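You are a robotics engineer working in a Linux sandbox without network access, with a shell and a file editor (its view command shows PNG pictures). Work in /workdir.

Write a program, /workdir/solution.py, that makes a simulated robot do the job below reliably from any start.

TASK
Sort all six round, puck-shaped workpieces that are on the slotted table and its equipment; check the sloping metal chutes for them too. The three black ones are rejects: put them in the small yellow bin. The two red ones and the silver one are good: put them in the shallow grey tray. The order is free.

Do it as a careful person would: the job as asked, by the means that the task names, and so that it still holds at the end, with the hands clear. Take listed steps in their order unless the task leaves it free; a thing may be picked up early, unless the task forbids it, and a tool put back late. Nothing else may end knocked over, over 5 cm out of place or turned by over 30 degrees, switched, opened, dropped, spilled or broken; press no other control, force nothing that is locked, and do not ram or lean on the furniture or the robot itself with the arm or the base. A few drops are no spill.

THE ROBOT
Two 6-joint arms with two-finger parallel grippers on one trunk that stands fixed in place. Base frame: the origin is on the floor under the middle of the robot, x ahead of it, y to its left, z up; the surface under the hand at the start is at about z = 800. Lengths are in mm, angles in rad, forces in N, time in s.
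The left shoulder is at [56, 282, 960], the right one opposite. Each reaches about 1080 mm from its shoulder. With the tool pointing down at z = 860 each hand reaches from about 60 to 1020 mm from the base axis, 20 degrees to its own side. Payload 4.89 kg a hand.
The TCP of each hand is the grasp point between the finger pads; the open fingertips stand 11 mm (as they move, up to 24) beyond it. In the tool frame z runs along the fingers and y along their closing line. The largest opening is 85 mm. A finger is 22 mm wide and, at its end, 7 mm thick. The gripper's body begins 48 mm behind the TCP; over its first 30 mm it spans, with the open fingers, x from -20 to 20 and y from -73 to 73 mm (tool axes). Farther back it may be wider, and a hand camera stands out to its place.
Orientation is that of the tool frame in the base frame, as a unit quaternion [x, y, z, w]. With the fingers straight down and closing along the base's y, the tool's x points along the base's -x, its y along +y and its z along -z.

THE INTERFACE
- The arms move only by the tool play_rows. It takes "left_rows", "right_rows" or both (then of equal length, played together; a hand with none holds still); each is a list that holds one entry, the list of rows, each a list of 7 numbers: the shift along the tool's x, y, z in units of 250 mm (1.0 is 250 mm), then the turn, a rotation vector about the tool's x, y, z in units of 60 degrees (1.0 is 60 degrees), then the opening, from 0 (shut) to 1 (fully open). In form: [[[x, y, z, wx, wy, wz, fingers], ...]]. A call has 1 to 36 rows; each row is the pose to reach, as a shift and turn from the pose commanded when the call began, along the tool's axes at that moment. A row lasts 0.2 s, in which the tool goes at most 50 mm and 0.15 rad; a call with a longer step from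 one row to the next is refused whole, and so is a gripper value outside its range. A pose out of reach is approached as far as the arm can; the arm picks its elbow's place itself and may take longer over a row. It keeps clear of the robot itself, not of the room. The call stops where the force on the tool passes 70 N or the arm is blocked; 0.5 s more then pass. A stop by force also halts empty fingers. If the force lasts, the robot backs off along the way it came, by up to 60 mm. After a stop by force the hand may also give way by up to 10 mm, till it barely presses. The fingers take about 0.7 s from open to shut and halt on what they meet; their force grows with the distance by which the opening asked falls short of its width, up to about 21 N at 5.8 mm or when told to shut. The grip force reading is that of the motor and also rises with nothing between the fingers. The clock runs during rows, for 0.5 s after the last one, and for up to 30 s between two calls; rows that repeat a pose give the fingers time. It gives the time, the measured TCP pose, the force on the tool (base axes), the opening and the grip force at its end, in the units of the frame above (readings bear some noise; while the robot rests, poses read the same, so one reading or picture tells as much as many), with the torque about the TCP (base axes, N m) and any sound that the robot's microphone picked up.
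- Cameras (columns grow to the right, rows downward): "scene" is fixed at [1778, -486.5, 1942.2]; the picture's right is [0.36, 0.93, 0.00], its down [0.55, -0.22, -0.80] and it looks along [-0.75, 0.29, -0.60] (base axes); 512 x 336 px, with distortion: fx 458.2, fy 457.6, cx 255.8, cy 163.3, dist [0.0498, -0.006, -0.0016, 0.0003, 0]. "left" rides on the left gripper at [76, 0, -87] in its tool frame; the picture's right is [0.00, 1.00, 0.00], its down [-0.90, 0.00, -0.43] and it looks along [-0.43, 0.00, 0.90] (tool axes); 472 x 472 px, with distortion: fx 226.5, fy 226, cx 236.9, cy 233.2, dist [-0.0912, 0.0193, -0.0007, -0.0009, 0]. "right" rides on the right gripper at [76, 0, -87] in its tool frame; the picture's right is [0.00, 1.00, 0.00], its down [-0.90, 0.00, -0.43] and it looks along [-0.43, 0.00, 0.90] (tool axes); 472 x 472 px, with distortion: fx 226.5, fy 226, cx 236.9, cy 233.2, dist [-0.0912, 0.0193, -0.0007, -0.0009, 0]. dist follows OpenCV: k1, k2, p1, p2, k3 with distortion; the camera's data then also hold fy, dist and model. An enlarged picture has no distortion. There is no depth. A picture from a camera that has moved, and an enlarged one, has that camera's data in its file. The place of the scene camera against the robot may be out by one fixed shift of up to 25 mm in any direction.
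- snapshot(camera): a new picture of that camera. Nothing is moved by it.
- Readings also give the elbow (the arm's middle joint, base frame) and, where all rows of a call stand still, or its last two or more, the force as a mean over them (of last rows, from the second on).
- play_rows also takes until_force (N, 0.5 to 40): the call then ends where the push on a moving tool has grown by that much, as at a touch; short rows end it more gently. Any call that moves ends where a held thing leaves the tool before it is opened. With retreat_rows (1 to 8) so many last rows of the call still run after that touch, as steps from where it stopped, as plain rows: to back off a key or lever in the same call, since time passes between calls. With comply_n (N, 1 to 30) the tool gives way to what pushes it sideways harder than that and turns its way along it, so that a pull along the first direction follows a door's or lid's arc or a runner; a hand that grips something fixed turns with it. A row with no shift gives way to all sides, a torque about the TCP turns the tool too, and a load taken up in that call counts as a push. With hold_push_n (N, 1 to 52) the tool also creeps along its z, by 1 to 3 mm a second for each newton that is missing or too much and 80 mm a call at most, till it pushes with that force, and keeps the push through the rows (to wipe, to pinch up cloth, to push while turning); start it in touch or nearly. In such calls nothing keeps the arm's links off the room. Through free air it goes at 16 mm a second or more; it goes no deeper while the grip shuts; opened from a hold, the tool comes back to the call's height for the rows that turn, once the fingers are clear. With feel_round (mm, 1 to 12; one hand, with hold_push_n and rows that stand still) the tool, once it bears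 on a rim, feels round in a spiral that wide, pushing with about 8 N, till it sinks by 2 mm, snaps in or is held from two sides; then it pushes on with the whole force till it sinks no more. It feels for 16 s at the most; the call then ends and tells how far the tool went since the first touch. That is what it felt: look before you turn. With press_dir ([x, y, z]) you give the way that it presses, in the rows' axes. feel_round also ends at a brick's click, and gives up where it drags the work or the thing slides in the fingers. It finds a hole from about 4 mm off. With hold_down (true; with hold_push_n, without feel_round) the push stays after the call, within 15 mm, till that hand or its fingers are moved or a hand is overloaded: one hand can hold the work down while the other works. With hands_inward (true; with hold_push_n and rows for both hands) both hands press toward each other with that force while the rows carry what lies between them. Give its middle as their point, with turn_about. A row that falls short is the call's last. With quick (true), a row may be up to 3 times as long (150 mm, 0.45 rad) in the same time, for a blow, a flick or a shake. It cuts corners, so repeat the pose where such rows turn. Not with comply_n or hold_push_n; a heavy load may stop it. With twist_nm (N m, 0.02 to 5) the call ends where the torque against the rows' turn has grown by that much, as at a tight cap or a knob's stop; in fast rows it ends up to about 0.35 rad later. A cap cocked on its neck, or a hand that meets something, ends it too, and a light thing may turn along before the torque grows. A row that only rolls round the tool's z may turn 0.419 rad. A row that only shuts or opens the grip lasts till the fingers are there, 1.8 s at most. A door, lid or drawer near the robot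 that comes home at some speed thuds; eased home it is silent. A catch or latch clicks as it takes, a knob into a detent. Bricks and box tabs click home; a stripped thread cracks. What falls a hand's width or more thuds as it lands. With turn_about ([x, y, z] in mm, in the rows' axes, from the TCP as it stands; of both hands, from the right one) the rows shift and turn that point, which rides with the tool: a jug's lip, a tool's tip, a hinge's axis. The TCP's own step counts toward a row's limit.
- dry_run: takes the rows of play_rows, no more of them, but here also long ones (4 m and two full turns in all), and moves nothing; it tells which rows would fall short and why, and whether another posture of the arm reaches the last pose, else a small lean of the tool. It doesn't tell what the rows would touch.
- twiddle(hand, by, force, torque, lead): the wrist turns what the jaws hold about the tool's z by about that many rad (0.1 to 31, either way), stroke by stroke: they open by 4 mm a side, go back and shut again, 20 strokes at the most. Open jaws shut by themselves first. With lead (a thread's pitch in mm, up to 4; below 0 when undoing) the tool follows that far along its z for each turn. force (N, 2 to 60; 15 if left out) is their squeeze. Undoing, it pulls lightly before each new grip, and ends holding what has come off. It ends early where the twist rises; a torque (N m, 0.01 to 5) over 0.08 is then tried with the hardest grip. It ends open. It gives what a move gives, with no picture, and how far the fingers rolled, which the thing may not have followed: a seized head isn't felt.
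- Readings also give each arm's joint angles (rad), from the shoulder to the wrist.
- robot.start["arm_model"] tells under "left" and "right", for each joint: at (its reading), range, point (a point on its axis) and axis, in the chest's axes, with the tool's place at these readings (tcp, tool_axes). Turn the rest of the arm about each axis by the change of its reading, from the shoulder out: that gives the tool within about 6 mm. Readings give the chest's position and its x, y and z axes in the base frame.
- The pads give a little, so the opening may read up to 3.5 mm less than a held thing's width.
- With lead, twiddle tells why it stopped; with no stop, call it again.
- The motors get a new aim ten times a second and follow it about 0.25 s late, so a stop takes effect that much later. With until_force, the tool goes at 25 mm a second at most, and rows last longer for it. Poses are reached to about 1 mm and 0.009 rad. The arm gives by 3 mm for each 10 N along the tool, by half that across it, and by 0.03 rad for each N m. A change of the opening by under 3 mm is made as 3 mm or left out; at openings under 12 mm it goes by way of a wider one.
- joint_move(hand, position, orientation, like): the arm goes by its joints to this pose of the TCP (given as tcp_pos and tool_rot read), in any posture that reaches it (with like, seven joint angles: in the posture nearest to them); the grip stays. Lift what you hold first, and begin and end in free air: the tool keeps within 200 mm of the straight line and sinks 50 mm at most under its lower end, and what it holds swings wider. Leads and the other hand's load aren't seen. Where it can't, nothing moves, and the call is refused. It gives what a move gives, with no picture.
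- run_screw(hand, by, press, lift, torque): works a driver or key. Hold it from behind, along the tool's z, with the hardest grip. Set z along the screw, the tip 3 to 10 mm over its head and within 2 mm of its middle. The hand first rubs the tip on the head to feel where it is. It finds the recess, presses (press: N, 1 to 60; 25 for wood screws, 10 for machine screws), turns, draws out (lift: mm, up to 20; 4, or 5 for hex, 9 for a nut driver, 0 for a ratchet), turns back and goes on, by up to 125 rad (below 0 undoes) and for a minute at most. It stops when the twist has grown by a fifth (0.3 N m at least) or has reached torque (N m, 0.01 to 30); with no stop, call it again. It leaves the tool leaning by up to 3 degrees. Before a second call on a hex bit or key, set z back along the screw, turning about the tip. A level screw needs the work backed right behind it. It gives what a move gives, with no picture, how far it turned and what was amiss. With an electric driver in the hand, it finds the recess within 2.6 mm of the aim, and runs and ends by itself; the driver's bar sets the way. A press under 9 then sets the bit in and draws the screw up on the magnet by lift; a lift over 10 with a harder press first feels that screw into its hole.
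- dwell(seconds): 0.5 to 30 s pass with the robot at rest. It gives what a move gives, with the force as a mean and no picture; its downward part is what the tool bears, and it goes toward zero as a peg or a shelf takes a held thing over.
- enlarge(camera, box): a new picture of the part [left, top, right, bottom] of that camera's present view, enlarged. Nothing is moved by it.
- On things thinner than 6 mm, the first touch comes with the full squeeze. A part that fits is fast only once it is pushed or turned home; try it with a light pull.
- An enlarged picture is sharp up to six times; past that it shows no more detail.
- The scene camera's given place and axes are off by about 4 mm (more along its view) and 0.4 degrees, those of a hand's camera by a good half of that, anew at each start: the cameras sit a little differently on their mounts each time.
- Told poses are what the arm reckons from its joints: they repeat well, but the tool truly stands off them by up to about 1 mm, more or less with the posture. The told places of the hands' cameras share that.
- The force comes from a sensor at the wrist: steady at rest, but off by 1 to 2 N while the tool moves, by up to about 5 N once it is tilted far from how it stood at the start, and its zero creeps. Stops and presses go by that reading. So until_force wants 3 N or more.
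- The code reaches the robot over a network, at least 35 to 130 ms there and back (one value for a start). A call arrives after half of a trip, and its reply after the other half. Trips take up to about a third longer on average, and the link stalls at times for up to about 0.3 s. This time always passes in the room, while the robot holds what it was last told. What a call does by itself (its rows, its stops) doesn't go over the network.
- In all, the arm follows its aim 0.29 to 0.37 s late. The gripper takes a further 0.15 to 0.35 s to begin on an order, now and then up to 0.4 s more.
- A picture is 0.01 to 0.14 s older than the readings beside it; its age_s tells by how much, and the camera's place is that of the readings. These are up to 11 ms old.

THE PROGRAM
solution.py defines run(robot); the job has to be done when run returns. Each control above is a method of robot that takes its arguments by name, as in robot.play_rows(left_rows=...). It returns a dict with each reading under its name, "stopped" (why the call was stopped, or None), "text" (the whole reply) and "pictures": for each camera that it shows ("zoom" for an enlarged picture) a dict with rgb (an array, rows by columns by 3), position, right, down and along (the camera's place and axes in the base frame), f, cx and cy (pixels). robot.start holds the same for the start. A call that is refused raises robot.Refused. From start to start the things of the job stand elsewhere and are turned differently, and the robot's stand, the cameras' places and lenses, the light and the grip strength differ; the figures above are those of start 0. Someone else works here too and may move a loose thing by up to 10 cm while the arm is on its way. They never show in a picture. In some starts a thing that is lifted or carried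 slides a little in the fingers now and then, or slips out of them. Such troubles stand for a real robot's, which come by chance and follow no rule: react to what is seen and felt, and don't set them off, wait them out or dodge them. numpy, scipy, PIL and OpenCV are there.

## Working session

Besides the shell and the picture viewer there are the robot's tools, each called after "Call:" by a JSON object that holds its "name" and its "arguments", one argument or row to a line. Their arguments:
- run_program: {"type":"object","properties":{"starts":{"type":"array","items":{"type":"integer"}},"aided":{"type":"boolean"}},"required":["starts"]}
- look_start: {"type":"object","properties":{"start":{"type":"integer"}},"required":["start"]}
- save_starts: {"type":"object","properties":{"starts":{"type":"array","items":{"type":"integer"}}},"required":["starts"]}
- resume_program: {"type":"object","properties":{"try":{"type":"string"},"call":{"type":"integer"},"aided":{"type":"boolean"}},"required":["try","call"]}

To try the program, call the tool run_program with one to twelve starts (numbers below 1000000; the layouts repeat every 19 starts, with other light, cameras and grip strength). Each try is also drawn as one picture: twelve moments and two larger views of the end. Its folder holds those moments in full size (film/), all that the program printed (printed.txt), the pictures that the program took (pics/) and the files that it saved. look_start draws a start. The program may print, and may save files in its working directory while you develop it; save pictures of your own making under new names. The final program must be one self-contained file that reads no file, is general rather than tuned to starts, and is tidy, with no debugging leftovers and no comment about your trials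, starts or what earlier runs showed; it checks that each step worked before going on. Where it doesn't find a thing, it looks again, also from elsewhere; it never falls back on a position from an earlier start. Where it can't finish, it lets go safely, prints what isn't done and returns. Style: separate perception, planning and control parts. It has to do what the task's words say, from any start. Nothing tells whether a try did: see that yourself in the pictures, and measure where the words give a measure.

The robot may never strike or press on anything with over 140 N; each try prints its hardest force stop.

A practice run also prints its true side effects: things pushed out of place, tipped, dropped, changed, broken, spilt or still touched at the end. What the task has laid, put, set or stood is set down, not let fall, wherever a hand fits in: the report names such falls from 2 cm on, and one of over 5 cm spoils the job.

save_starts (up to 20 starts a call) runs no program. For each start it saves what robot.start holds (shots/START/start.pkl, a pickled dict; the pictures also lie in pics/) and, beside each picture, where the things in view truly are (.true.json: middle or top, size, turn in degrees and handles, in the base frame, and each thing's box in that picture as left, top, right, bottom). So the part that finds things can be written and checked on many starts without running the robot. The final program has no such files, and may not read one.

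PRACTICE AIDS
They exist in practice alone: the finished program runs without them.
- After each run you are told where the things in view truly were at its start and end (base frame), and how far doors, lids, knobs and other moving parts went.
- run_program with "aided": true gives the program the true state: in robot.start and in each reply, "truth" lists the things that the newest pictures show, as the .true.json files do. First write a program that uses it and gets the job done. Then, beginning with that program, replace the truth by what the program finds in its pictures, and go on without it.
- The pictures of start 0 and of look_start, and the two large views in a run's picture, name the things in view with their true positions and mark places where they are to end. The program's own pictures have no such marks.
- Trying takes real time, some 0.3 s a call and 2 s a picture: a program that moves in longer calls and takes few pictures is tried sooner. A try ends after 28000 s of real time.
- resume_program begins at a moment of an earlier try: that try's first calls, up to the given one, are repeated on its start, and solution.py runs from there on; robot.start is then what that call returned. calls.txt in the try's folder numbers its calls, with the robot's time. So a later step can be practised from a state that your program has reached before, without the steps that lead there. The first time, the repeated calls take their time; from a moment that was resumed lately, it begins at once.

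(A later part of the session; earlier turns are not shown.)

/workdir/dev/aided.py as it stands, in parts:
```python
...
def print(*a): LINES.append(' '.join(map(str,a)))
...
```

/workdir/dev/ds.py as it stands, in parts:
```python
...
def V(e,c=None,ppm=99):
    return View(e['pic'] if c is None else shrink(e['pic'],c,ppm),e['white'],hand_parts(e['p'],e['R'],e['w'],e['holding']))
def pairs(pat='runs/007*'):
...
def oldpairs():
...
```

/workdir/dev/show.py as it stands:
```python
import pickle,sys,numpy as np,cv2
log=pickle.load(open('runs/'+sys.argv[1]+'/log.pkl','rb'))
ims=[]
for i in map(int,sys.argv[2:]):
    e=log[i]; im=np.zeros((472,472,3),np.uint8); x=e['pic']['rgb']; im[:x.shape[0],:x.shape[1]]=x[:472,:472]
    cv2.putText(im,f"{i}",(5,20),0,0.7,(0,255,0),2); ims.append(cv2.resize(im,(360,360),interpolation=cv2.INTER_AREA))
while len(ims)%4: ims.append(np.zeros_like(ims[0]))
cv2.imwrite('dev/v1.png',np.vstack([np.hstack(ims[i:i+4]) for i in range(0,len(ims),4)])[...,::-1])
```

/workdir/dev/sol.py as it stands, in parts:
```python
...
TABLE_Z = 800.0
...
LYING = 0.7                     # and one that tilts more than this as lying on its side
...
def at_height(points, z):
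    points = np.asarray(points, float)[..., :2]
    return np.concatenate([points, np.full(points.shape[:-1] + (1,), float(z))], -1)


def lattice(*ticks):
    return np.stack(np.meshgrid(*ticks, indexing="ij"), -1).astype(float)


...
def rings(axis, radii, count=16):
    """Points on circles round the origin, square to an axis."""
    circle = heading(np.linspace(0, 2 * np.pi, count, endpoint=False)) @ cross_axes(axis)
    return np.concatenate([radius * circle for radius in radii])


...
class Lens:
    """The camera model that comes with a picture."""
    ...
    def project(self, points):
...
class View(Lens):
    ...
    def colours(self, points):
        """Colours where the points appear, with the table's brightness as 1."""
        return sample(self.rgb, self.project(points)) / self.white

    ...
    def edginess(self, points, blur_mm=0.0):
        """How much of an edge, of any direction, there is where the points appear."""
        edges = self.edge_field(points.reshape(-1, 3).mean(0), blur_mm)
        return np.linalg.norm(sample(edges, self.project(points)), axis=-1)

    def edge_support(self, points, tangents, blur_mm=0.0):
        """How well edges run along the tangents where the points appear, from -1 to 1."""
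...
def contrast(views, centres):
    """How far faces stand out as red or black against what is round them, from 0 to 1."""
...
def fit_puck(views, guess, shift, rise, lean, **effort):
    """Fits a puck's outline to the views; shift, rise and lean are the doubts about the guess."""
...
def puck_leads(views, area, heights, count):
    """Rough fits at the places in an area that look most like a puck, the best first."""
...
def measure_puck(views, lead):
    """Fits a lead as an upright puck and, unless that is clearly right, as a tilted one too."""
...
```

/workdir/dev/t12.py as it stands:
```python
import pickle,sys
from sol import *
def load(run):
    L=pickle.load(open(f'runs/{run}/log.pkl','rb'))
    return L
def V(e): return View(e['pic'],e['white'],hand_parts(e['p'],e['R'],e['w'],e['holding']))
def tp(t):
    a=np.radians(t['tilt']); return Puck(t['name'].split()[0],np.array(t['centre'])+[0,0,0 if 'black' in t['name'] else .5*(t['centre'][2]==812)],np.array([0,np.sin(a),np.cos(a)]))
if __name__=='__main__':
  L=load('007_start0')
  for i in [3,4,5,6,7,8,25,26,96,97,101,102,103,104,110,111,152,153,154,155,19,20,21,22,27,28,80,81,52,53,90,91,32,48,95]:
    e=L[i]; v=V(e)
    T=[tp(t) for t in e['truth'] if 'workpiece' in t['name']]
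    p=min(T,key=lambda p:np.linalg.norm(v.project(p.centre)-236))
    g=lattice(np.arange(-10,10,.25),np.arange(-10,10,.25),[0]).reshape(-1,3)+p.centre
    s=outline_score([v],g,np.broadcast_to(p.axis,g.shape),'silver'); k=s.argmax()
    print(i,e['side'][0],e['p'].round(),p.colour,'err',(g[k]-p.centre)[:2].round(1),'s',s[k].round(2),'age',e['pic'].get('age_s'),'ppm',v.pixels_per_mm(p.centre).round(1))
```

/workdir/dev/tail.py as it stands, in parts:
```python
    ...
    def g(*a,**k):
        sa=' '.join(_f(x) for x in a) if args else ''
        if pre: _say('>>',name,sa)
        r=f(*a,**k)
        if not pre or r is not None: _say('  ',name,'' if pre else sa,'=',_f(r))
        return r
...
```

Call:
{"name": "run_program", "arguments": {
  "starts": [8],
  "aided": true
}}

```text
start 8: the program ran to its end; ended at 918 s after 527 calls; force stops 0; side effects: piece red tipped; picture: runs/010_start8/film.png
truly, at the start (base frame, mm): black workpiece middle [233.0, -73.0, 811.0], turned 58.0 degrees; yellow reject tray middle [411.0, -110.0, 820.0], turned 100.0 degrees; black workpiece middle [822.0, -131.0, 843.0], turned -90.0 degrees; black workpiece middle [822.0, -173.0, 852.0], turned -90.0 degrees; red workpiece middle [233.0, 26.0, 812.0], turned -64.0 degrees; grey stock tray top [340.0, 274.0, 803.0], turned -90.0 degrees; red workpiece middle [359.0, 95.0, 812.0], turned -11.0 degrees; silver workpiece middle [314.0, 10.0, 812.0], turned -42.0 degrees; near arm forearm middle [558.0, -287.0, 950.0], turned to 48.0 degrees (shut -30.0, open 60.0); near arm upper link middle [615.0, -297.0, 957.0], turned to 0.0 degrees (shut -12.0, open 40.0); near arm wrist middle [488.0, -287.0, 866.0], turned to 2.0 degrees (shut -60.0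, open 70.0); near arm turret middle [626.0, -284.0, 871.0], turned to 0.0 degrees (shut -110.0, open 12.0); near arm right jaw middle [450.0, -269.0, 818.0], slid to -0.0 (shut -4.0, open 17.0); near arm left jaw middle [450.0, -305.0, 818.0], slid to -0.0 (shut -4.0, open 17.0); steel pallet three middle [550.0, 210.0, 810.0], turned -90.0 degrees; red air valve middle [415.0, -319.0, 751.0], turned to 0.0 degrees (shut 0.0, open 90.0)
truly, at the end (base frame, mm): black workpiece middle [234.0, -60.0, 820.0], turned -21.0 degrees; yellow reject tray middle [411.0, -110.0, 820.0], turned 100.0 degrees; black workpiece middle [385.0, -101.0, 815.0], turned 8.0 degrees; black workpiece middle [431.0, -93.0, 815.0], turned -79.0 degrees; red workpiece middle [340.0, 333.0, 816.0], turned -68.0 degrees; grey stock tray top [339.0, 275.0, 803.0], turned -90.0 degrees; red workpiece middle [324.0, 206.0, 816.0], turned -8.0 degrees; silver workpiece middle [341.0, 269.0, 816.0], turned -42.0 degrees; near arm forearm middle [556.0, -288.0, 940.0], turned to 52.4 degrees (shut -30.0, open 60.0); near arm wrist middle [502.0, -288.0, 845.0], turned to -1.4 degrees (shut -60.0, open 70.0); near arm upper link middle [607.0, -297.0, 957.0], turned to 6.3 degrees (shut -12.0, open 40.0); near arm left jaw middle [471.0, -306.0, 793.0], slid to -0.0 (shut -4.0, open 17.0); red air valve middle [415.0, -319.0, 751.0], turned to 0.0 degrees (shut 0.0, open 90.0); steel pallet two middle [550.0, 458.0, 810.0], turned -90.0 degrees; near arm right jaw middle [471.0, -270.0, 793.0], slid to -0.0 (shut -4.0, open 17.0); grey stock tray middle [339.0, 275.0, 811.0], turned -90.0 degrees
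truly, parts that move: near arm forearm turns from -30 (shut) to 60 (open) degrees: 48 at the start, 48 to 52.4 on the way, 52.4 at the end; near arm upper link turns from -12 (shut) to 40 (open) degrees: 0 at the start, 0 to 6.3 on the way, 6.3 at the end; near arm wrist turns from -60 (shut) to 70 (open) degrees: 2 at the start, -1.4 to 2 on the way, -1.4 at the end; near arm turret turns from -110 (shut) to 12 (open) degrees: 0 at the start, 0 to 0.3 on the way, 0.3 at the end; near arm right jaw slides from -4 (shut) to 17 (open) mm: -0 at the start, -0 to -0 on the way, -0 at the end; near arm left jaw slides from -4 (shut) to 17 (open) mm: -0 at the start, -0 to -0 on the way, -0 at the end; red air valve turns from 0 (shut) to 90 (open) degrees: 0 at the start, 0 to 0 on the way, 0 at the end; far arm upper link turns from -12 (shut) to 40 (open) degrees: 0 at the start, 0 to 0 on the way, 0 at the end
Not done: a black workpiece was not found.
calls 527 pics 257 cpu 307 surveys 45 inspects 48 picks 10 lost 7 aside 0 short 25 slips 0
```

```bash
cd /workdir; python3 - <<'E'
import pickle
L=pickle.load(open('runs/010_start8/log.pkl','rb'))
last=None
for i,e in enumerate(L):
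    a=[(t['name'][9:],t.get('now')) for t in e['truth'] if 'near arm upper' in t['name']]
    if a and a!=last: print(i,e['call'],e['side'],e['p'].round(),a); last=a
E
grep -n -E '>> (pick|inspect|survey)|STOP|SHORT|pick  =' runs/010_start8/lines.txt | cut -c1-150 | awk 'NR<=95'
```

```text
0 3 left [ 400.  201. 1100.] [('upper link', 0.0)]
57 196 right [ 512. -231. 1100.] [('upper link', 6.3)]
6:>> inspect  left [550.0, 210.0, 815.0]
13:>> inspect  left [550.0, 458.0, 815.0]
20:>> pick  left <black [233.0, -73.0, 811.0] t0 s0.00> <yaw 69>
29:   pick  = True
33:      #22 t53.4 l n12 [237.8, -58.0, 827.9] w40.0 F[-1.7, 2.7, 1.6] STOP stopped in row 12 (left hand): the force on the tool changed
38:>> pick  left <red [233.0, 26.0, 812.0] t0 s0.00> <yaw 34>
48:   pick  = True
52:      #37 t87.5 l n12 [245.4, 35.0, 845.8] w39.5 F[-1.6, 2.7, 0.8] STOP stopped in row 6 (left hand): the force on the tool changed 
57:>> pick  left <silver [314.0, 10.0, 812.0] t0 s0.00> <yaw 88>
64:   pick  = False
66:>> inspect  right [925.0, -130.0, 835.0]
67:      #47 t112.3 r n17 [586.9, -321.4, 1099.8] w85.1 F[0.6, -0.6, -0.3] STOP stopped in row 9 (right hand): the arm was blocked (forearm 
69:      #50 t114.7 r n12 [595.6, -297.6, 1101.3] w85.1 F[0.5, -0.1, 0.1] STOP stopped in row 3 (right hand): the arm was blocked; the comm
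72:>> inspect  right [690.0, -130.0, 850.0]
78:>> inspect  right [735.0, -130.0, 835.0]
86:>> survey [400, 300]
95:>> inspect  left [362.1, 91.7, 807.9]
101:>> inspect  left [279.2, 37.0, 811.4]
108:>> survey [400, -80]
115:>> survey [820, -150]
119:>> inspect  right [822.0, -131.1, 843.2]
127:>> inspect  right [496.6, -306.3, 812.1]
140:>> pick  right <black [822.7, -131.0, 842.0] t0 s0.63> <yaw -88>
149:   pick  = True
159:      #103 t232.7 r n13 [384.6, -101.4, 832.2] w40.0 F[0.6, -0.1, 0.8] STOP stopped in row 11 (right hand): the force on the tool change
177:>> pick  left <red [278.8, 38.8, 812.0] t0 s0.71> <yaw -40>
186:   pick  = True
195:      #121 t268.4 l n13 [340.9, 332.7, 833.5] w39.5 F[-0.3, 0.3, 0.8] STOP stopped in row 9 (left hand): the force on the tool changed 
208:>> pick  left <silver [313.9, 8.2, 812.3] t0 s0.53> <yaw 0>
217:   pick  = True
226:      #136 t298.2 l n13 [339.9, 268.5, 833.8] w40.0 F[-0.1, 0.2, 1.1] STOP stopped in row 9 (left hand): the force on the tool changed 
241:>> pick  left <red [361.0, 94.8, 811.9] t0 s0.69> <yaw 0>
250:   pick  = True
259:      #151 t327.4 l n13 [323.3, 206.0, 832.6] w39.5 F[-0.4, 0.3, 1.6] STOP stopped in row 10 (left hand): the force on the tool changed
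276:>> inspect  right [525.6, -287.8, 886.7]
285:>> pick  right <black [514.2, -292.0, 909.7] t75 s0.39> <yaw -4>
291:   pick  = False
293:>> inspect  right [822.5, -174.2, 851.2]
301:>> pick  right <black [822.4, -174.0, 851.1] t29 s0.57> <yaw 0>
310:   pick  = True
320:      #180 t390.4 r n13 [431.5, -93.3, 833.3] w40.0 F[0.4, 0.0, 1.1] STOP stopped in row 10 (right hand): the force on the tool change
334:>> inspect  right [514.2, -292.0, 909.7]
343:>> pick  right <black [518.9, -292.6, 899.5] t80 s0.39> <yaw -4>
349:      #193 t416.5 r n11 [522.6, -300.9, 935.7] w54.3 F[0.3, 0.5, -0.6] STOP stopped in row 9 (right hand): the force on the tool changed
351:   pick  = False
353:>> inspect  right [522.3, -301.1, 899.5]
360:>> survey [572.3, -301.1]
364:>> survey [502.3, -211.1]
368:>> survey [632.3, -391.1]
369:      #207 t434.5 r n7 [585.7, -338.5, 1099.8] w85.1 F[0.5, -0.7, 0.4] STOP stopped in row 6 (right hand): the arm was blocked (forearm 
372:>> survey [470, -190]
376:>> survey [640, -140]
380:>> survey [760, -240]
384:>> inspect  right [497.2, -291.5, 791.4]
391:>> inspect  right [525.9, -293.2, 878.8]
397:>> survey [575.9, -293.2]
401:>> survey [505.9, -203.2]
405:>> survey [635.9, -383.2]
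406:      #239 t468.8 r n7 [597.6, -330.2, 1102.0] w85.1 F[0.2, -0.5, 0.0] STOP stopped in row 6 (right hand): the arm was blocked (forearm 
409:>> survey [470, -190]
413:>> survey [640, -140]
417:>> survey [760, -240]
421:>> inspect  right [515.6, -287.3, 836.3]
428:>> inspect  right [612.7, -334.2, 797.2]
430:      SHORT of [602.7, -404.2, 1100.0]
431:      #261 t495.7 r n5 [603.4, -372.2, 1100.0] w85.1 F[0.4, 0.3, -0.4] STOP stopped in row 3 (right hand): the arm was blocked; the comm
437:>> inspect  right [679.2, -414.4, 806.6]
438:      #263 t505.3 r n4 [592.8, -371.8, 1099.6] w85.1 F[0.3, 0.0, -0.1] STOP stopped in row 2 (right hand): the arm was blocked (forearm 
439:      #265 t506.5 r n6 [607.9, -396.2, 1100.6] w85.1 F[0.3, 0.0, 0.0] STOP stopped in row 3 (right hand): the arm was blocked; the comm
442:>> inspect  right [645.3, -348.2, 791.8]
443:      #267 t508.4 r n3 [608.8, -396.6, 1100.9] w85.1 F[0.4, 0.4, -0.6] STOP stopped in row 2 (right hand): the arm was blocked; the comm
444:      #269 t510.2 r n5 [598.0, -394.9, 1099.9] w85.1 F[0.6, 0.2, 0.1] STOP stopped in row 2 (right hand): the arm was blocked (forearm 
447:>> inspect  right [769.3, -323.2, 755.4]
448:      #271 t513.0 r n6 [598.1, -395.0, 1100.8] w85.1 F[0.0, -0.3, -0.3] STOP stopped in row 2 (right hand): the arm was blocked (forearm 
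449:      #273 t514.8 r n7 [595.8, -386.8, 1101.1] w85.1 F[0.2, 0.1, 0.4] STOP stopped in row 2 (right hand): the arm was blocked (forearm 
452:>> survey [400, -80]
456:>> inspect  right [570.1, -163.6, 804.3]
462:>> survey [820, -150]
466:>> inspect  right [962.9, -88.4, 827.5]
468:      SHORT of [952.9, -158.4, 1100.0]
470:      SHORT of [952.9, -18.4, 1100.0]
474:>> inspect  right [650.8, -81.6, 806.4]
480:>> inspect  right [961.4, -165.6, 829.6]
482:      SHORT of [951.4, -95.6, 1100.0]
484:      SHORT of [951.4, -235.6, 1100.0]
488:>> survey [620, 110]
494:>> inspect  right [494.7, -280.7, 840.1]
499:>> survey [900, -60]
501:      SHORT of [900.0, -60.0, 1100.0]
504:>> inspect  right [959.9, -161.8, 833.1]
506:      SHORT of [949.9, -91.8, 1100.0]
508:      SHORT of [949.9, -231.8, 1100.0]
514:>> inspect  right [956.1, -86.7, 840.6]
516:      SHORT of [946.1, -156.7, 1100.0]
518:      SHORT of [946.1, -16.7, 1100.0]
```

```bash
cd /workdir; grep -h 'STOP' runs/010_start8/lines.txt | grep blocked | cut -c1-90 | wc -l; grep -n -i 'blocked' runs/010_start8/calls.txt | head -3 | cut -c1-400; sed -n '276,291p;334,351p' runs/010_start8/lines.txt | cut -c1-220; python3 dev/show.py 010_start8 1 3 6 7 8 10 12 13 14 15 46 48 49 50 56 60
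```

```text
20
>> inspect  right [525.6, -287.8, 886.7]
      #157 t338.2 r n8 [515.4, -357.6, 1099.9] w85.1 F[0.3, 0.3, -0.6] 
      #159 t340.2 r n6 [514.3, -217.9, 1100.2] w85.1 F[0.8, -0.2, -0.2] 
   puck_leads  = [<silver [536.7, -261.5, 798.0] t0 s0.36>, <black [514.7, -289.2, 902.6] t0 s0.35>, <silver [529.1, -316.3, 815.3] t0 s0.27>, <black [484.0, -287.5, 831.5] t0 s0.19>]
     is_puck <silver [532.0, -267.5, 815.1] t81 s0.40> con 0.40 plain 0.40 True
     is_puck <black [514.2, -292.0, 909.7] t75 s0.42> con 0.58 plain 0.34 True
     is_puck <silver [534.1, -306.4, 808.3] t80 s0.39> con 0.29 plain 0.48 False
   identify_pucks [v46, v47] [525.6, -287.8, 886.7] = [<black [514.2, -292.0, 909.7] t75 s0.42>, <silver [532.0, -267.5, 815.1] t81 s0.40>]
   plan_grasp  = <yaw -4>
>> pick  right <black [514.2, -292.0, 909.7] t75 s0.39> <yaw -4>
      #161 t348.0 r n4 [514.6, -292.3, 1100.4] w85.1 F[0.9, 0.7, 0.0] 
      #162 t349.4 r n4 [513.9, -292.0, 1052.7] w54.3 F[0.8, 0.0, -0.1] 
      #163 t353.4 r n8 [514.7, -292.1, 972.2] w54.3 F[0.0, -0.2, 0.1] 
     is_puck <black [518.9, -298.8, 907.2] t75 s0.32> con 0.47 plain 0.47 False
   sight_puck v48 <black [514.2, -292.0, 909.7] t75 s0.39> = None
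   pick  = False
>> inspect  right [514.2, -292.0, 909.7]
      #185 t398.1 r n5 [503.6, -222.4, 1100.4] w85.1 F[0.4, -0.1, 0.0] 
      #187 t400.2 r n6 [504.2, -361.5, 1099.2] w85.1 F[0.5, 0.2, -0.2] 
   puck_leads  = [<black [512.4, -288.9, 901.5] t0 s0.51>, <silver [536.5, -259.2, 800.0] t0 s0.30>, <silver [531.7, -315.0, 814.7] t0 s0.26>, <black [484.3, -286.9, 832.8] t0 s0.25>]
     is_puck <black [518.9, -292.6, 899.5] t80 s0.43> con 0.59 plain 0.34 True
     is_puck <silver [536.4, -259.2, 800.2] t0 s0.24> con 0.31 plain 0.17 False
     is_puck <silver [534.2, -313.2, 815.0] t24 s0.29> con 0.24 plain 0.16 False
   identify_pucks [v54, v55] [514.2, -292.0, 909.7] = [<black [518.9, -292.6, 899.5] t80 s0.43>]
   plan_grasp  = <yaw -4>
>> pick  right <black [518.9, -292.6, 899.5] t80 s0.39> <yaw -4>
      #189 t408.6 r n4 [518.8, -292.3, 1100.2] w85.1 F[0.7, -0.5, -0.3] 
      #190 t410.0 r n4 [518.9, -293.4, 1042.7] w54.3 F[0.5, 0.1, -0.2] 
      #191 t413.9 r n9 [518.9, -292.4, 962.6] w54.3 F[0.4, -0.2, 0.3] 
     is_puck <black [522.3, -301.1, 902.0] t80 s0.39> con 0.54 plain 0.61 True
   sight_puck v56 <black [518.9, -292.6, 899.5] t80 s0.39> = [522.3, -301.1, 899.5]
      #193 t416.5 r n11 [522.6, -300.9, 935.7] w54.3 F[0.3, 0.5, -0.6] STOP stopped in row 9 (right hand): the force on the tool changed
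      #194 t418.3 r n6 [522.3, -300.5, 986.3] w54.3 F[0.7, 0.4, -0.8] 
   pick  = False
```

View /workdir/dev/v1.png

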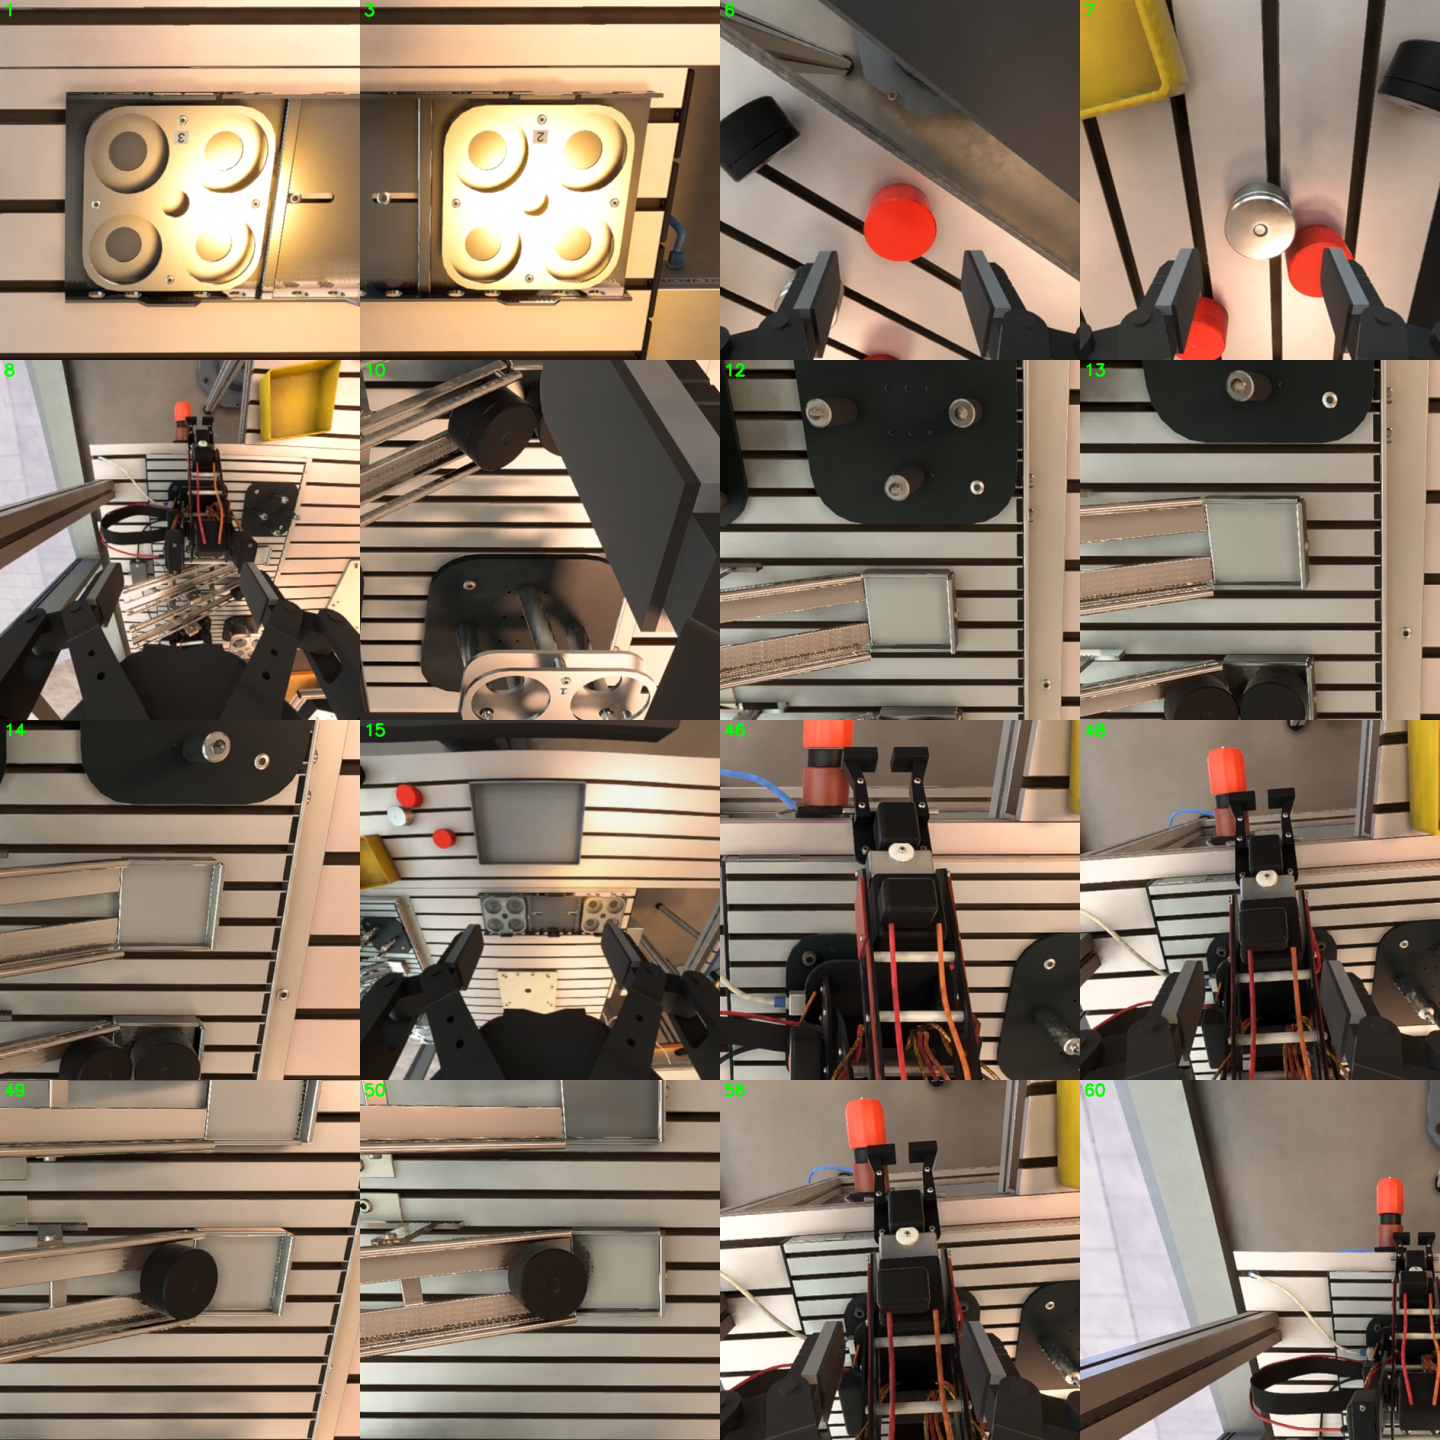

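View /workdir/runs/010_start8/film.png

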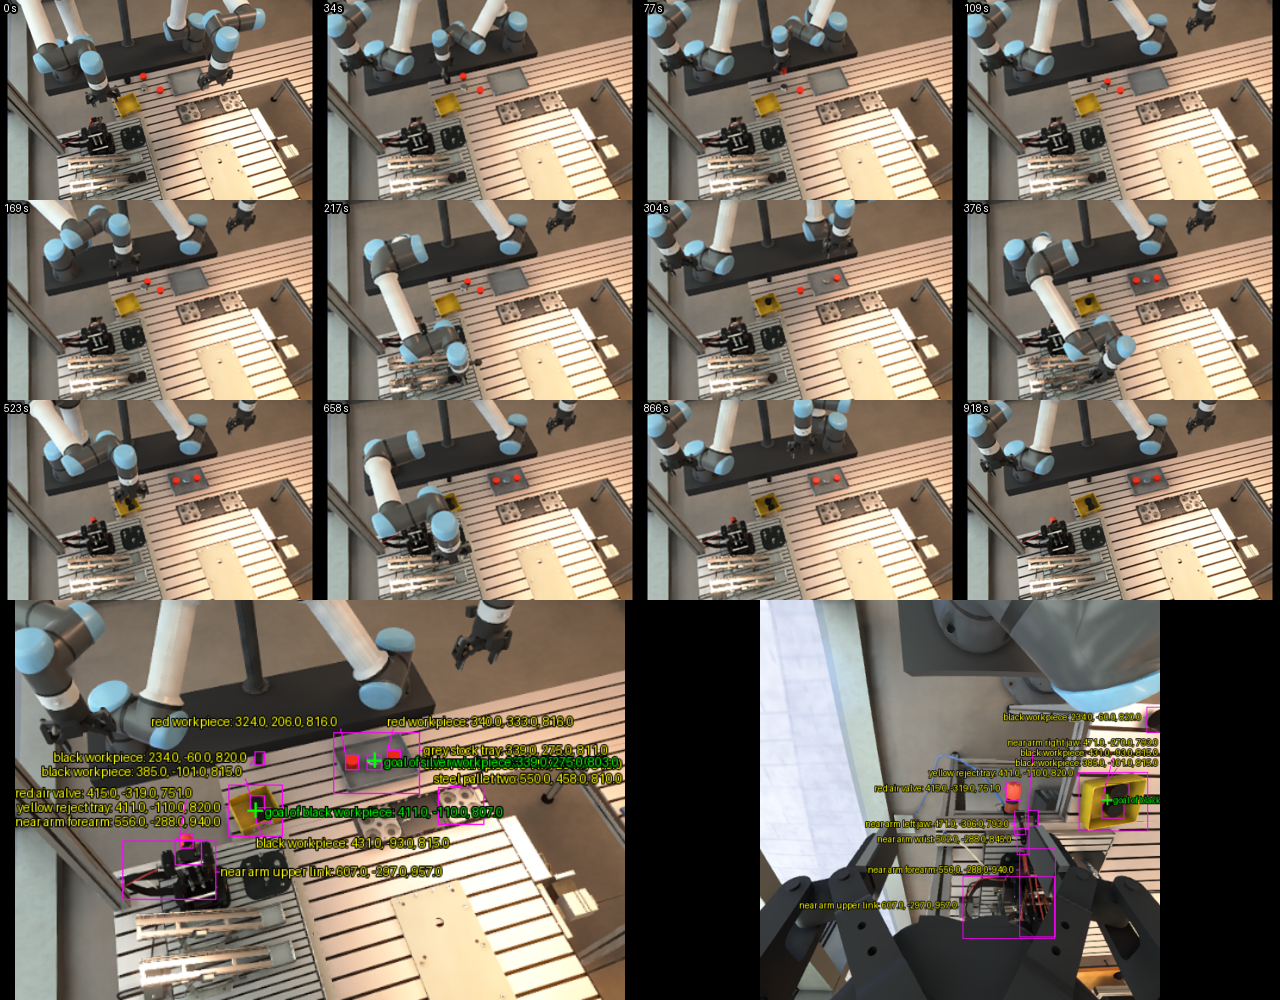

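```bash
cd /workdir; grep 'blocked' runs/010_start8/lines.txt | awk '{print $3,$5,$6}' | tr '\n' ' '; echo; grep -o -E '<[a-z]+ \[2[1-5][0-9]\.[0-9], -[4-8][0-9]\.[0-9], [0-9.]+\] t[0-9]+ s[0-9.]+>' runs/010_start8/lines.txt | tr '\n' ' ' | cut -c1-900; echo; grep -A0 -E 'identify_pucks.*= \[<' runs/010_start8/lines.txt | cut -c18-220
python3 - <<'E'
import sys; sys.path.insert(0,'dev')
from ds import *
L=pickle.load(open('runs/010_start8/log.pkl','rb'))
def hit(e,px,z):
    l=Lens(e['pic']); g=at_height(lattice(np.arange(300,900,3.),np.arange(-800,-200,3.)).reshape(-1,2),z)
    return g[np.argmin(np.linalg.norm(l.project(g)-px,axis=1))]
print(L[8]['p'],hit(L[8],np.array([112,130])*472/360,800), L[60]['p'],hit(L[60],np.array([190,258])*472/360,800))
print([t for t in L[20]['truth'] if 'black' in t['name']])
E
```

```text
r [586.9, -321.4, r [595.6, -297.6, r [585.7, -338.5, r [597.6, -330.2, r [603.4, -372.2, r [592.8, -371.8, r [607.9, -396.2, r [608.8, -396.6, r [598.0, -394.9, r [598.1, -395.0, r [595.8, -386.8, r [587.0, -331.3, r [609.0, -291.0, r [776.5, -260.6, r [773.9, -259.4, r [751.9, -266.7, r [586.9, -328.1, r [605.4, -402.0, r [606.5, -393.2, r [593.1, -371.9, 
<black [233.0, -73.0, 811.0] t0 s0.00> <black [232.1, -73.5, 811.0] t0 s0.77> <black [233.0, -73.0, 811.0] t0 s0.00> <black [235.3, -65.9, 822.5] t0 s0.18> <black [235.0, -65.8, 822.0] t0 s0.33> <black [235.3, -65.3, 822.0] t0 s0.18> <black [236.4, -65.1, 825.9] t0 s0.22> <black [236.1, -65.7, 824.1] t0 s0.23> <black [236.3, -64.9, 824.1] t0 s0.22> <black [232.3, -58.7, 821.0] t0 s0.50> <black [234.6, -61.4, 814.0] t90 s0.54> <black [234.6, -61.4, 814.0] t90 s0.54> <black [234.6, -61.4, 814.0] t90 s0.54> <black [233.1, -61.3, 813.8] t0 s0.46> <black [235.0, -60.9, 813.0] t90 s0.54> <black [234.6, -61.4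, 814.0] t90 s0.54> <black [233.7, -61.0, 802.6] t0 s0.47> <black [231.5, -67.9, 821.1] t0 s0.44> <black [233.0, -62.3, 808.9] t0 s0.47> <black [241.7, -78.4, 841.3] t0 s0.29> <black [224.6, -66.4, 770.4] t0 s0.35> <black [235.2, -65.7, 821.4] t0 s0.28> <black [233.1, -56.1, 821.6] t0 s0.52

 [v18, v19] [362.1, 91.7, 807.9] = [<red [361.0, 94.8, 811.9] t0 s0.69>]

 [v20, v21] [279.2, 37.0, 811.4] = [<red [278.8, 38.8, 812.0] t0 s0.71>, <silver [313.9, 8.2, 812.3] t0 s0.53>]

 [v28, v29] [822.0, -131.1, 843.2] = [<black [822.7, -131.0, 842.0] t0 s0.63>, <black [822.5, -174.2, 851.2] t29 s0.57>]

 [v30, v31] [496.6, -306.3, 812.1] = [<black [525.6, -287.8, 886.7] t83 s0.39>]

 [v46, v47] [525.6, -287.8, 886.7] = [<black [514.2, -292.0, 909.7] t75 s0.42>, <silver [532.0, -267.5, 815.1] t81 s0.40>]

 [v49, v50] [822.5, -174.2, 851.2] = [<black [822.4, -174.0, 851.1] t29 s0.62>]

 [v54, v55] [514.2, -292.0, 909.7] = [<black [518.9, -292.6, 899.5] t80 s0.43>]

 [v77, v78] [497.2, -291.5, 791.4] = [<black [525.9, -293.2, 878.8] t80 s0.41>]

 [v133, v134] [956.1, -86.7, 840.6] = [<black [937.3, -80.7, 874.8] t84 s0.43>, <black [944.8, -117.9, 869.3] t89 s0.40>]

 [v135, v136] [937.3, -80.7, 874.8] = [<silver [894.2, -76.5, 842.6] t84 s0.64>]

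 [v140, v141] [965.6, -85.5, 822.2] = [<black [939.1, -80.8, 872.1] t84 s0.41>]

 [v188, v189] [494.8, -280.5, 840.7] = [<black [525.2, -294.0, 881.1] t80 s0.38>]

 [v218, v219] [616.1, -336.6, 790.6] = [<silver [574.7, -380.8, 833.8] t87 s0.42>]

 [v223, v224] [194.8, -32.5, 816.5] = [<black [234.6, -61.4, 814.0] t90 s0.54>]

 [v245, v246] [233.1, -56.1, 821.6] = [<black [234.9, -61.0, 813.5] t90 s0.54>]
[ 586.9 -321.4 1099.8] [ 576. -479.  800.] [ 572.1 -300.7 1100.2] [ 588. -488.  800.]
[{'name': 'black workpiece', 'centre': [234.0, -60.0, 820.0], 'size': [40.0, 40.0, 22.0], 'yaw': -21.0, 'tilt': 90, 'foot_top_z': [794.0, 846.0]}, {'name': 'black workpiece', 'centre': [822.0, -131.0, 843.0], 'size': [40.0, 40.0, 22.0], 'yaw': -90.0, 'tilt': 0, 'foot_top_z': [832.0, 854.0]}, {'name': 'black workpiece', 'centre': [822.0, -173.0, 852.0], 'size': [40.0, 40.0, 22.0], 'yaw': -90.0, 'tilt': 30, 'foot_top_z': [832.0, 871.0]}]
```

```bash
cd /workdir; cat > dev/t19.py <<'E'
from ds import *
from multiprocessing import Pool
def feats(vs,p):
    out=[]
    for v in vs:
        face=p.top+rings(p.axis,[9,11,13,15],24)
        sh=v.colours(p.top+rings(p.axis,[7,9,11,13,15,17],24)).mean(-1).reshape(6,24)
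        rough=np.abs(np.diff(sh,2,axis=0)).mean()/(sh.mean()+.2)
        pts=p.top+rings(p.axis,range(7,17),24); tg=np.cross(p.axis,pts-p.top)/10
        conc=v.edge_support(pts,tg).reshape(10,24).mean(1).max()
        pts=p.top+rings(p.axis,[3,3.5,4,4.5],12); tg=np.cross(p.axis,pts-p.top)/4
        dim=v.edge_support(pts,tg).reshape(4,12).mean(1).max()
        out.append((v.edginess(face).mean(),rough,conc,dim))
    return np.mean(out,0)
def work(a):
    name,es,place,t=a
    vs=[V(e,place,2.3) for e in es]
    T=[tp(x) for x in es[0].get('truth',[]) if 'workpiece' in x['name']] or ([t] if t else [])
    leads=puck_leads(vs,place[:2]+np.array([[-48.],[49.]]),TABLE_Z+np.arange(12.,85.,12.),4)
    R=[]
    for l in leads[:3]:
        if l.score<.15: continue
        m=measure_puck(vs,l)
        for f in ([m] if m.tilt<LYING else [m,fit_puck(vs,l,2,5,0)]):
            tr=[x for x in T if np.linalg.norm(x.centre-f.centre)<12]
            R.append((name,tr[0].colour if tr else None,f,contrast(vs,f.centre[None])[0],feats(vs,f)))
    return R
if __name__=='__main__':
    P=pairs('runs/009*')+pairs('runs/010*')+[p for p in oldpairs() if p[3].colour=='silver']
    with Pool(2) as pool: R=sum(pool.map(work,P),[])
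    pickle.dump(R,open('dev/feat.pkl','wb'))
    for name,tr,f,c,x in sorted(R,key=lambda r:(str(r[1]),r[2].tilt>LYING,-r[2].score)):
        if (tr is None and f.score+.1*c>.33 and f.tilt<LYING) or tr=='silver' or (tr and f.score<.55):
            print(name[:3]+name[9:],tr,f.colour[:3],f.centre.round().astype(int),f"t{np.degrees(f.tilt):.0f} s{f.score:.2f} c{c:.2f}",x.round(2))
E
OMP_NUM_THREADS=1 python3 dev/t19.py
```

```text
0108:1 None sil [526 235 801] t14 s0.55 c0.00 [0.33 0.13 0.49 0.2 ]
0108:1 None sil [525 181 790] t0 s0.54 c0.00 [0.29 0.2  0.42 0.09]
0108:3 None sil [521 429 801] t19 s0.53 c0.00 [0.29 0.12 0.41 0.05]
0108:1 None sil [578 181 794] t0 s0.47 c0.00 [0.35 0.19 0.5  0.12]
0108:3 None sil [503 458 896] t27 s0.37 c0.03 [0.29 0.16 0.24 0.03]
0108:117 None bla [985 -85 788] t27 s0.37 c0.58 [0.15 0.02 0.09 0.07]
0108:190 None sil [ 574 -371  823] t34 s0.36 c0.00 [0.21 0.17 0.21 0.  ]
0108:135 None bla [979 -90 804] t27 s0.35 c0.58 [0.17 0.02 0.13 0.01]
0108:133 None bla [977 -91 808] t27 s0.35 c0.58 [0.15 0.02 0.13 0.02]
0108:3 None sil [545 459 894] t26 s0.34 c0.00 [0.21 0.11 0.16 0.08]
0108:121 None bla [ 931 -144  888] t31 s0.33 c0.49 [ 0.12  0.16  0.1  -0.01]
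0095:3 None sil [310 264 882] t0 s0.33 c0.50 [0.14 0.08 0.26 0.03]
0108:190 None bla [ 514 -291  878] t23 s0.32 c0.44 [0.25 0.21 0.1  0.02]
0108:121 None bla [ 931 -144  888] t31 s0.32 c0.49 [ 0.11  0.16  0.1  -0.  ]
0108:140 None bla [979 -90 805] t27 s0.31 c0.57 [0.16 0.02 0.08 0.04]
0108:99 None bla [ 515 -291  879] t22 s0.31 c0.37 [0.25 0.17 0.1  0.07]
0108:178 None bla [ 965 -163  831] t31 s0.31 c0.65 [0.1  0.02 0.08 0.42]
0108:147 None bla [ 952 -159  857] t27 s0.31 c0.52 [0.12 0.12 0.12 0.17]
0108:140 None bla [960 -86 834] t25 s0.30 c0.64 [ 0.14  0.02  0.09 -0.01]
0108:131 None bla [ 942 -154  873] t29 s0.30 c0.46 [0.12 0.12 0.08 0.09]
0108:103 None bla [ 601 -425  945] t20 s0.30 c0.59 [ 0.1   0.06  0.05 -0.03]
0108:54 None sil [ 532 -318  819] t24 s0.30 c0.34 [0.18 0.12 0.17 0.02]
0108:178 None bla [ 931 -145  889] t31 s0.29 c0.51 [0.12 0.16 0.09 0.02]
0108:214 None bla [ 514 -291  879] t25 s0.29 c0.53 [0.22 0.2  0.1  0.04]
0108:131 None bla [ 975 -167  812] t29 s0.29 c0.57 [0.1  0.02 0.08 0.54]
0108:164 None bla [977 -84 794] t0 s0.28 c0.67 [0.12 0.02 0.09 0.02]
0090:18 black bla [ 822 -271  851] t29 s0.52 c0.70 [0.05 0.02 0.01 0.28]
0108:223 black bla [234 -60 813] t0 s0.38 c0.73 [ 0.29  0.24  0.11 -0.05]
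0108:245 black bla [233 -61 818] t0 s0.36 c0.74 [0.3  0.27 0.19 0.11]
0108:225 black bla [233 -61 815] t0 s0.34 c0.73 [0.3  0.26 0.19 0.06]
0108:247 black bla [232 -61 818] t0 s0.32 c0.73 [0.27 0.28 0.2  0.08]
0108:225 black bla [235 -61 813] t90 s0.54 c0.75 [0.26 0.02 0.12 0.06]
0108:245 black bla [235 -61 814] t90 s0.54 c0.77 [0.25 0.02 0.14 0.09]
0108:247 black bla [235 -61 812] t90 s0.54 c0.77 [0.24 0.02 0.13 0.09]
0108:223 black bla [235 -61 814] t90 s0.54 c0.78 [0.28 0.02 0.16 0.09]
0108:20 red red [361  95 811] t0 s0.53 c0.90 [0.05 0.11 0.02 0.11]
00612:63 silver sil [311  67 813] t0 s0.68 c0.23 [0.17 0.02 0.07 0.36]
0065:64 silver sil [225 230 812] t0 s0.65 c0.00 [0.2  0.01 0.06 0.35]
00621:59 silver sil [257  52 812] t0 s0.63 c0.00 [0.19 0.01 0.09 0.35]
00611:70 silver sil [245 -11 814] t0 s0.63 c0.10 [0.14 0.02 0.05 0.39]
0054:53 silver sil [310  72 813] t0 s0.62 c0.06 [0.14 0.02 0.04 0.35]
0067:63 silver sil [433 101 815] t0 s0.62 c0.00 [0.19 0.01 0.07 0.36]
00613:37 silver sil [275 115 813] t0 s0.60 c0.00 [0.16 0.01 0.08 0.31]
0051:53 silver sil [265 -74 813] t0 s0.58 c0.00 [0.2  0.01 0.07 0.37]
0095:60 silver sil [440  15 812] t0 s0.57 c0.00 [0.04 0.01 0.07 0.29]
00617:58 silver sil [ 493 -104  814] t0 s0.57 c0.00 [0.13 0.02 0.04 0.41]
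0095:54 silver sil [479 -30 814] t0 s0.57 c0.00 [0.05 0.01 0.1  0.29]
0053:53 silver sil [364 -25 814] t0 s0.57 c0.07 [0.19 0.01 0.06 0.44]
0108:20 silver sil [314   8 813] t0 s0.53 c0.00 [0.06 0.01 0.07 0.25]
0040:43 silver sil [295 222 812] t0 s0.53 c0.07 [0.22 0.01 0.09 0.34]
0095:9 silver sil [225 228 812] t0 s0.53 c0.00 [0.22 0.01 0.09 0.26]
0090:10 silver sil [296 220 812] t0 s0.50 c0.00 [0.14 0.01 0.02 0.24]
```

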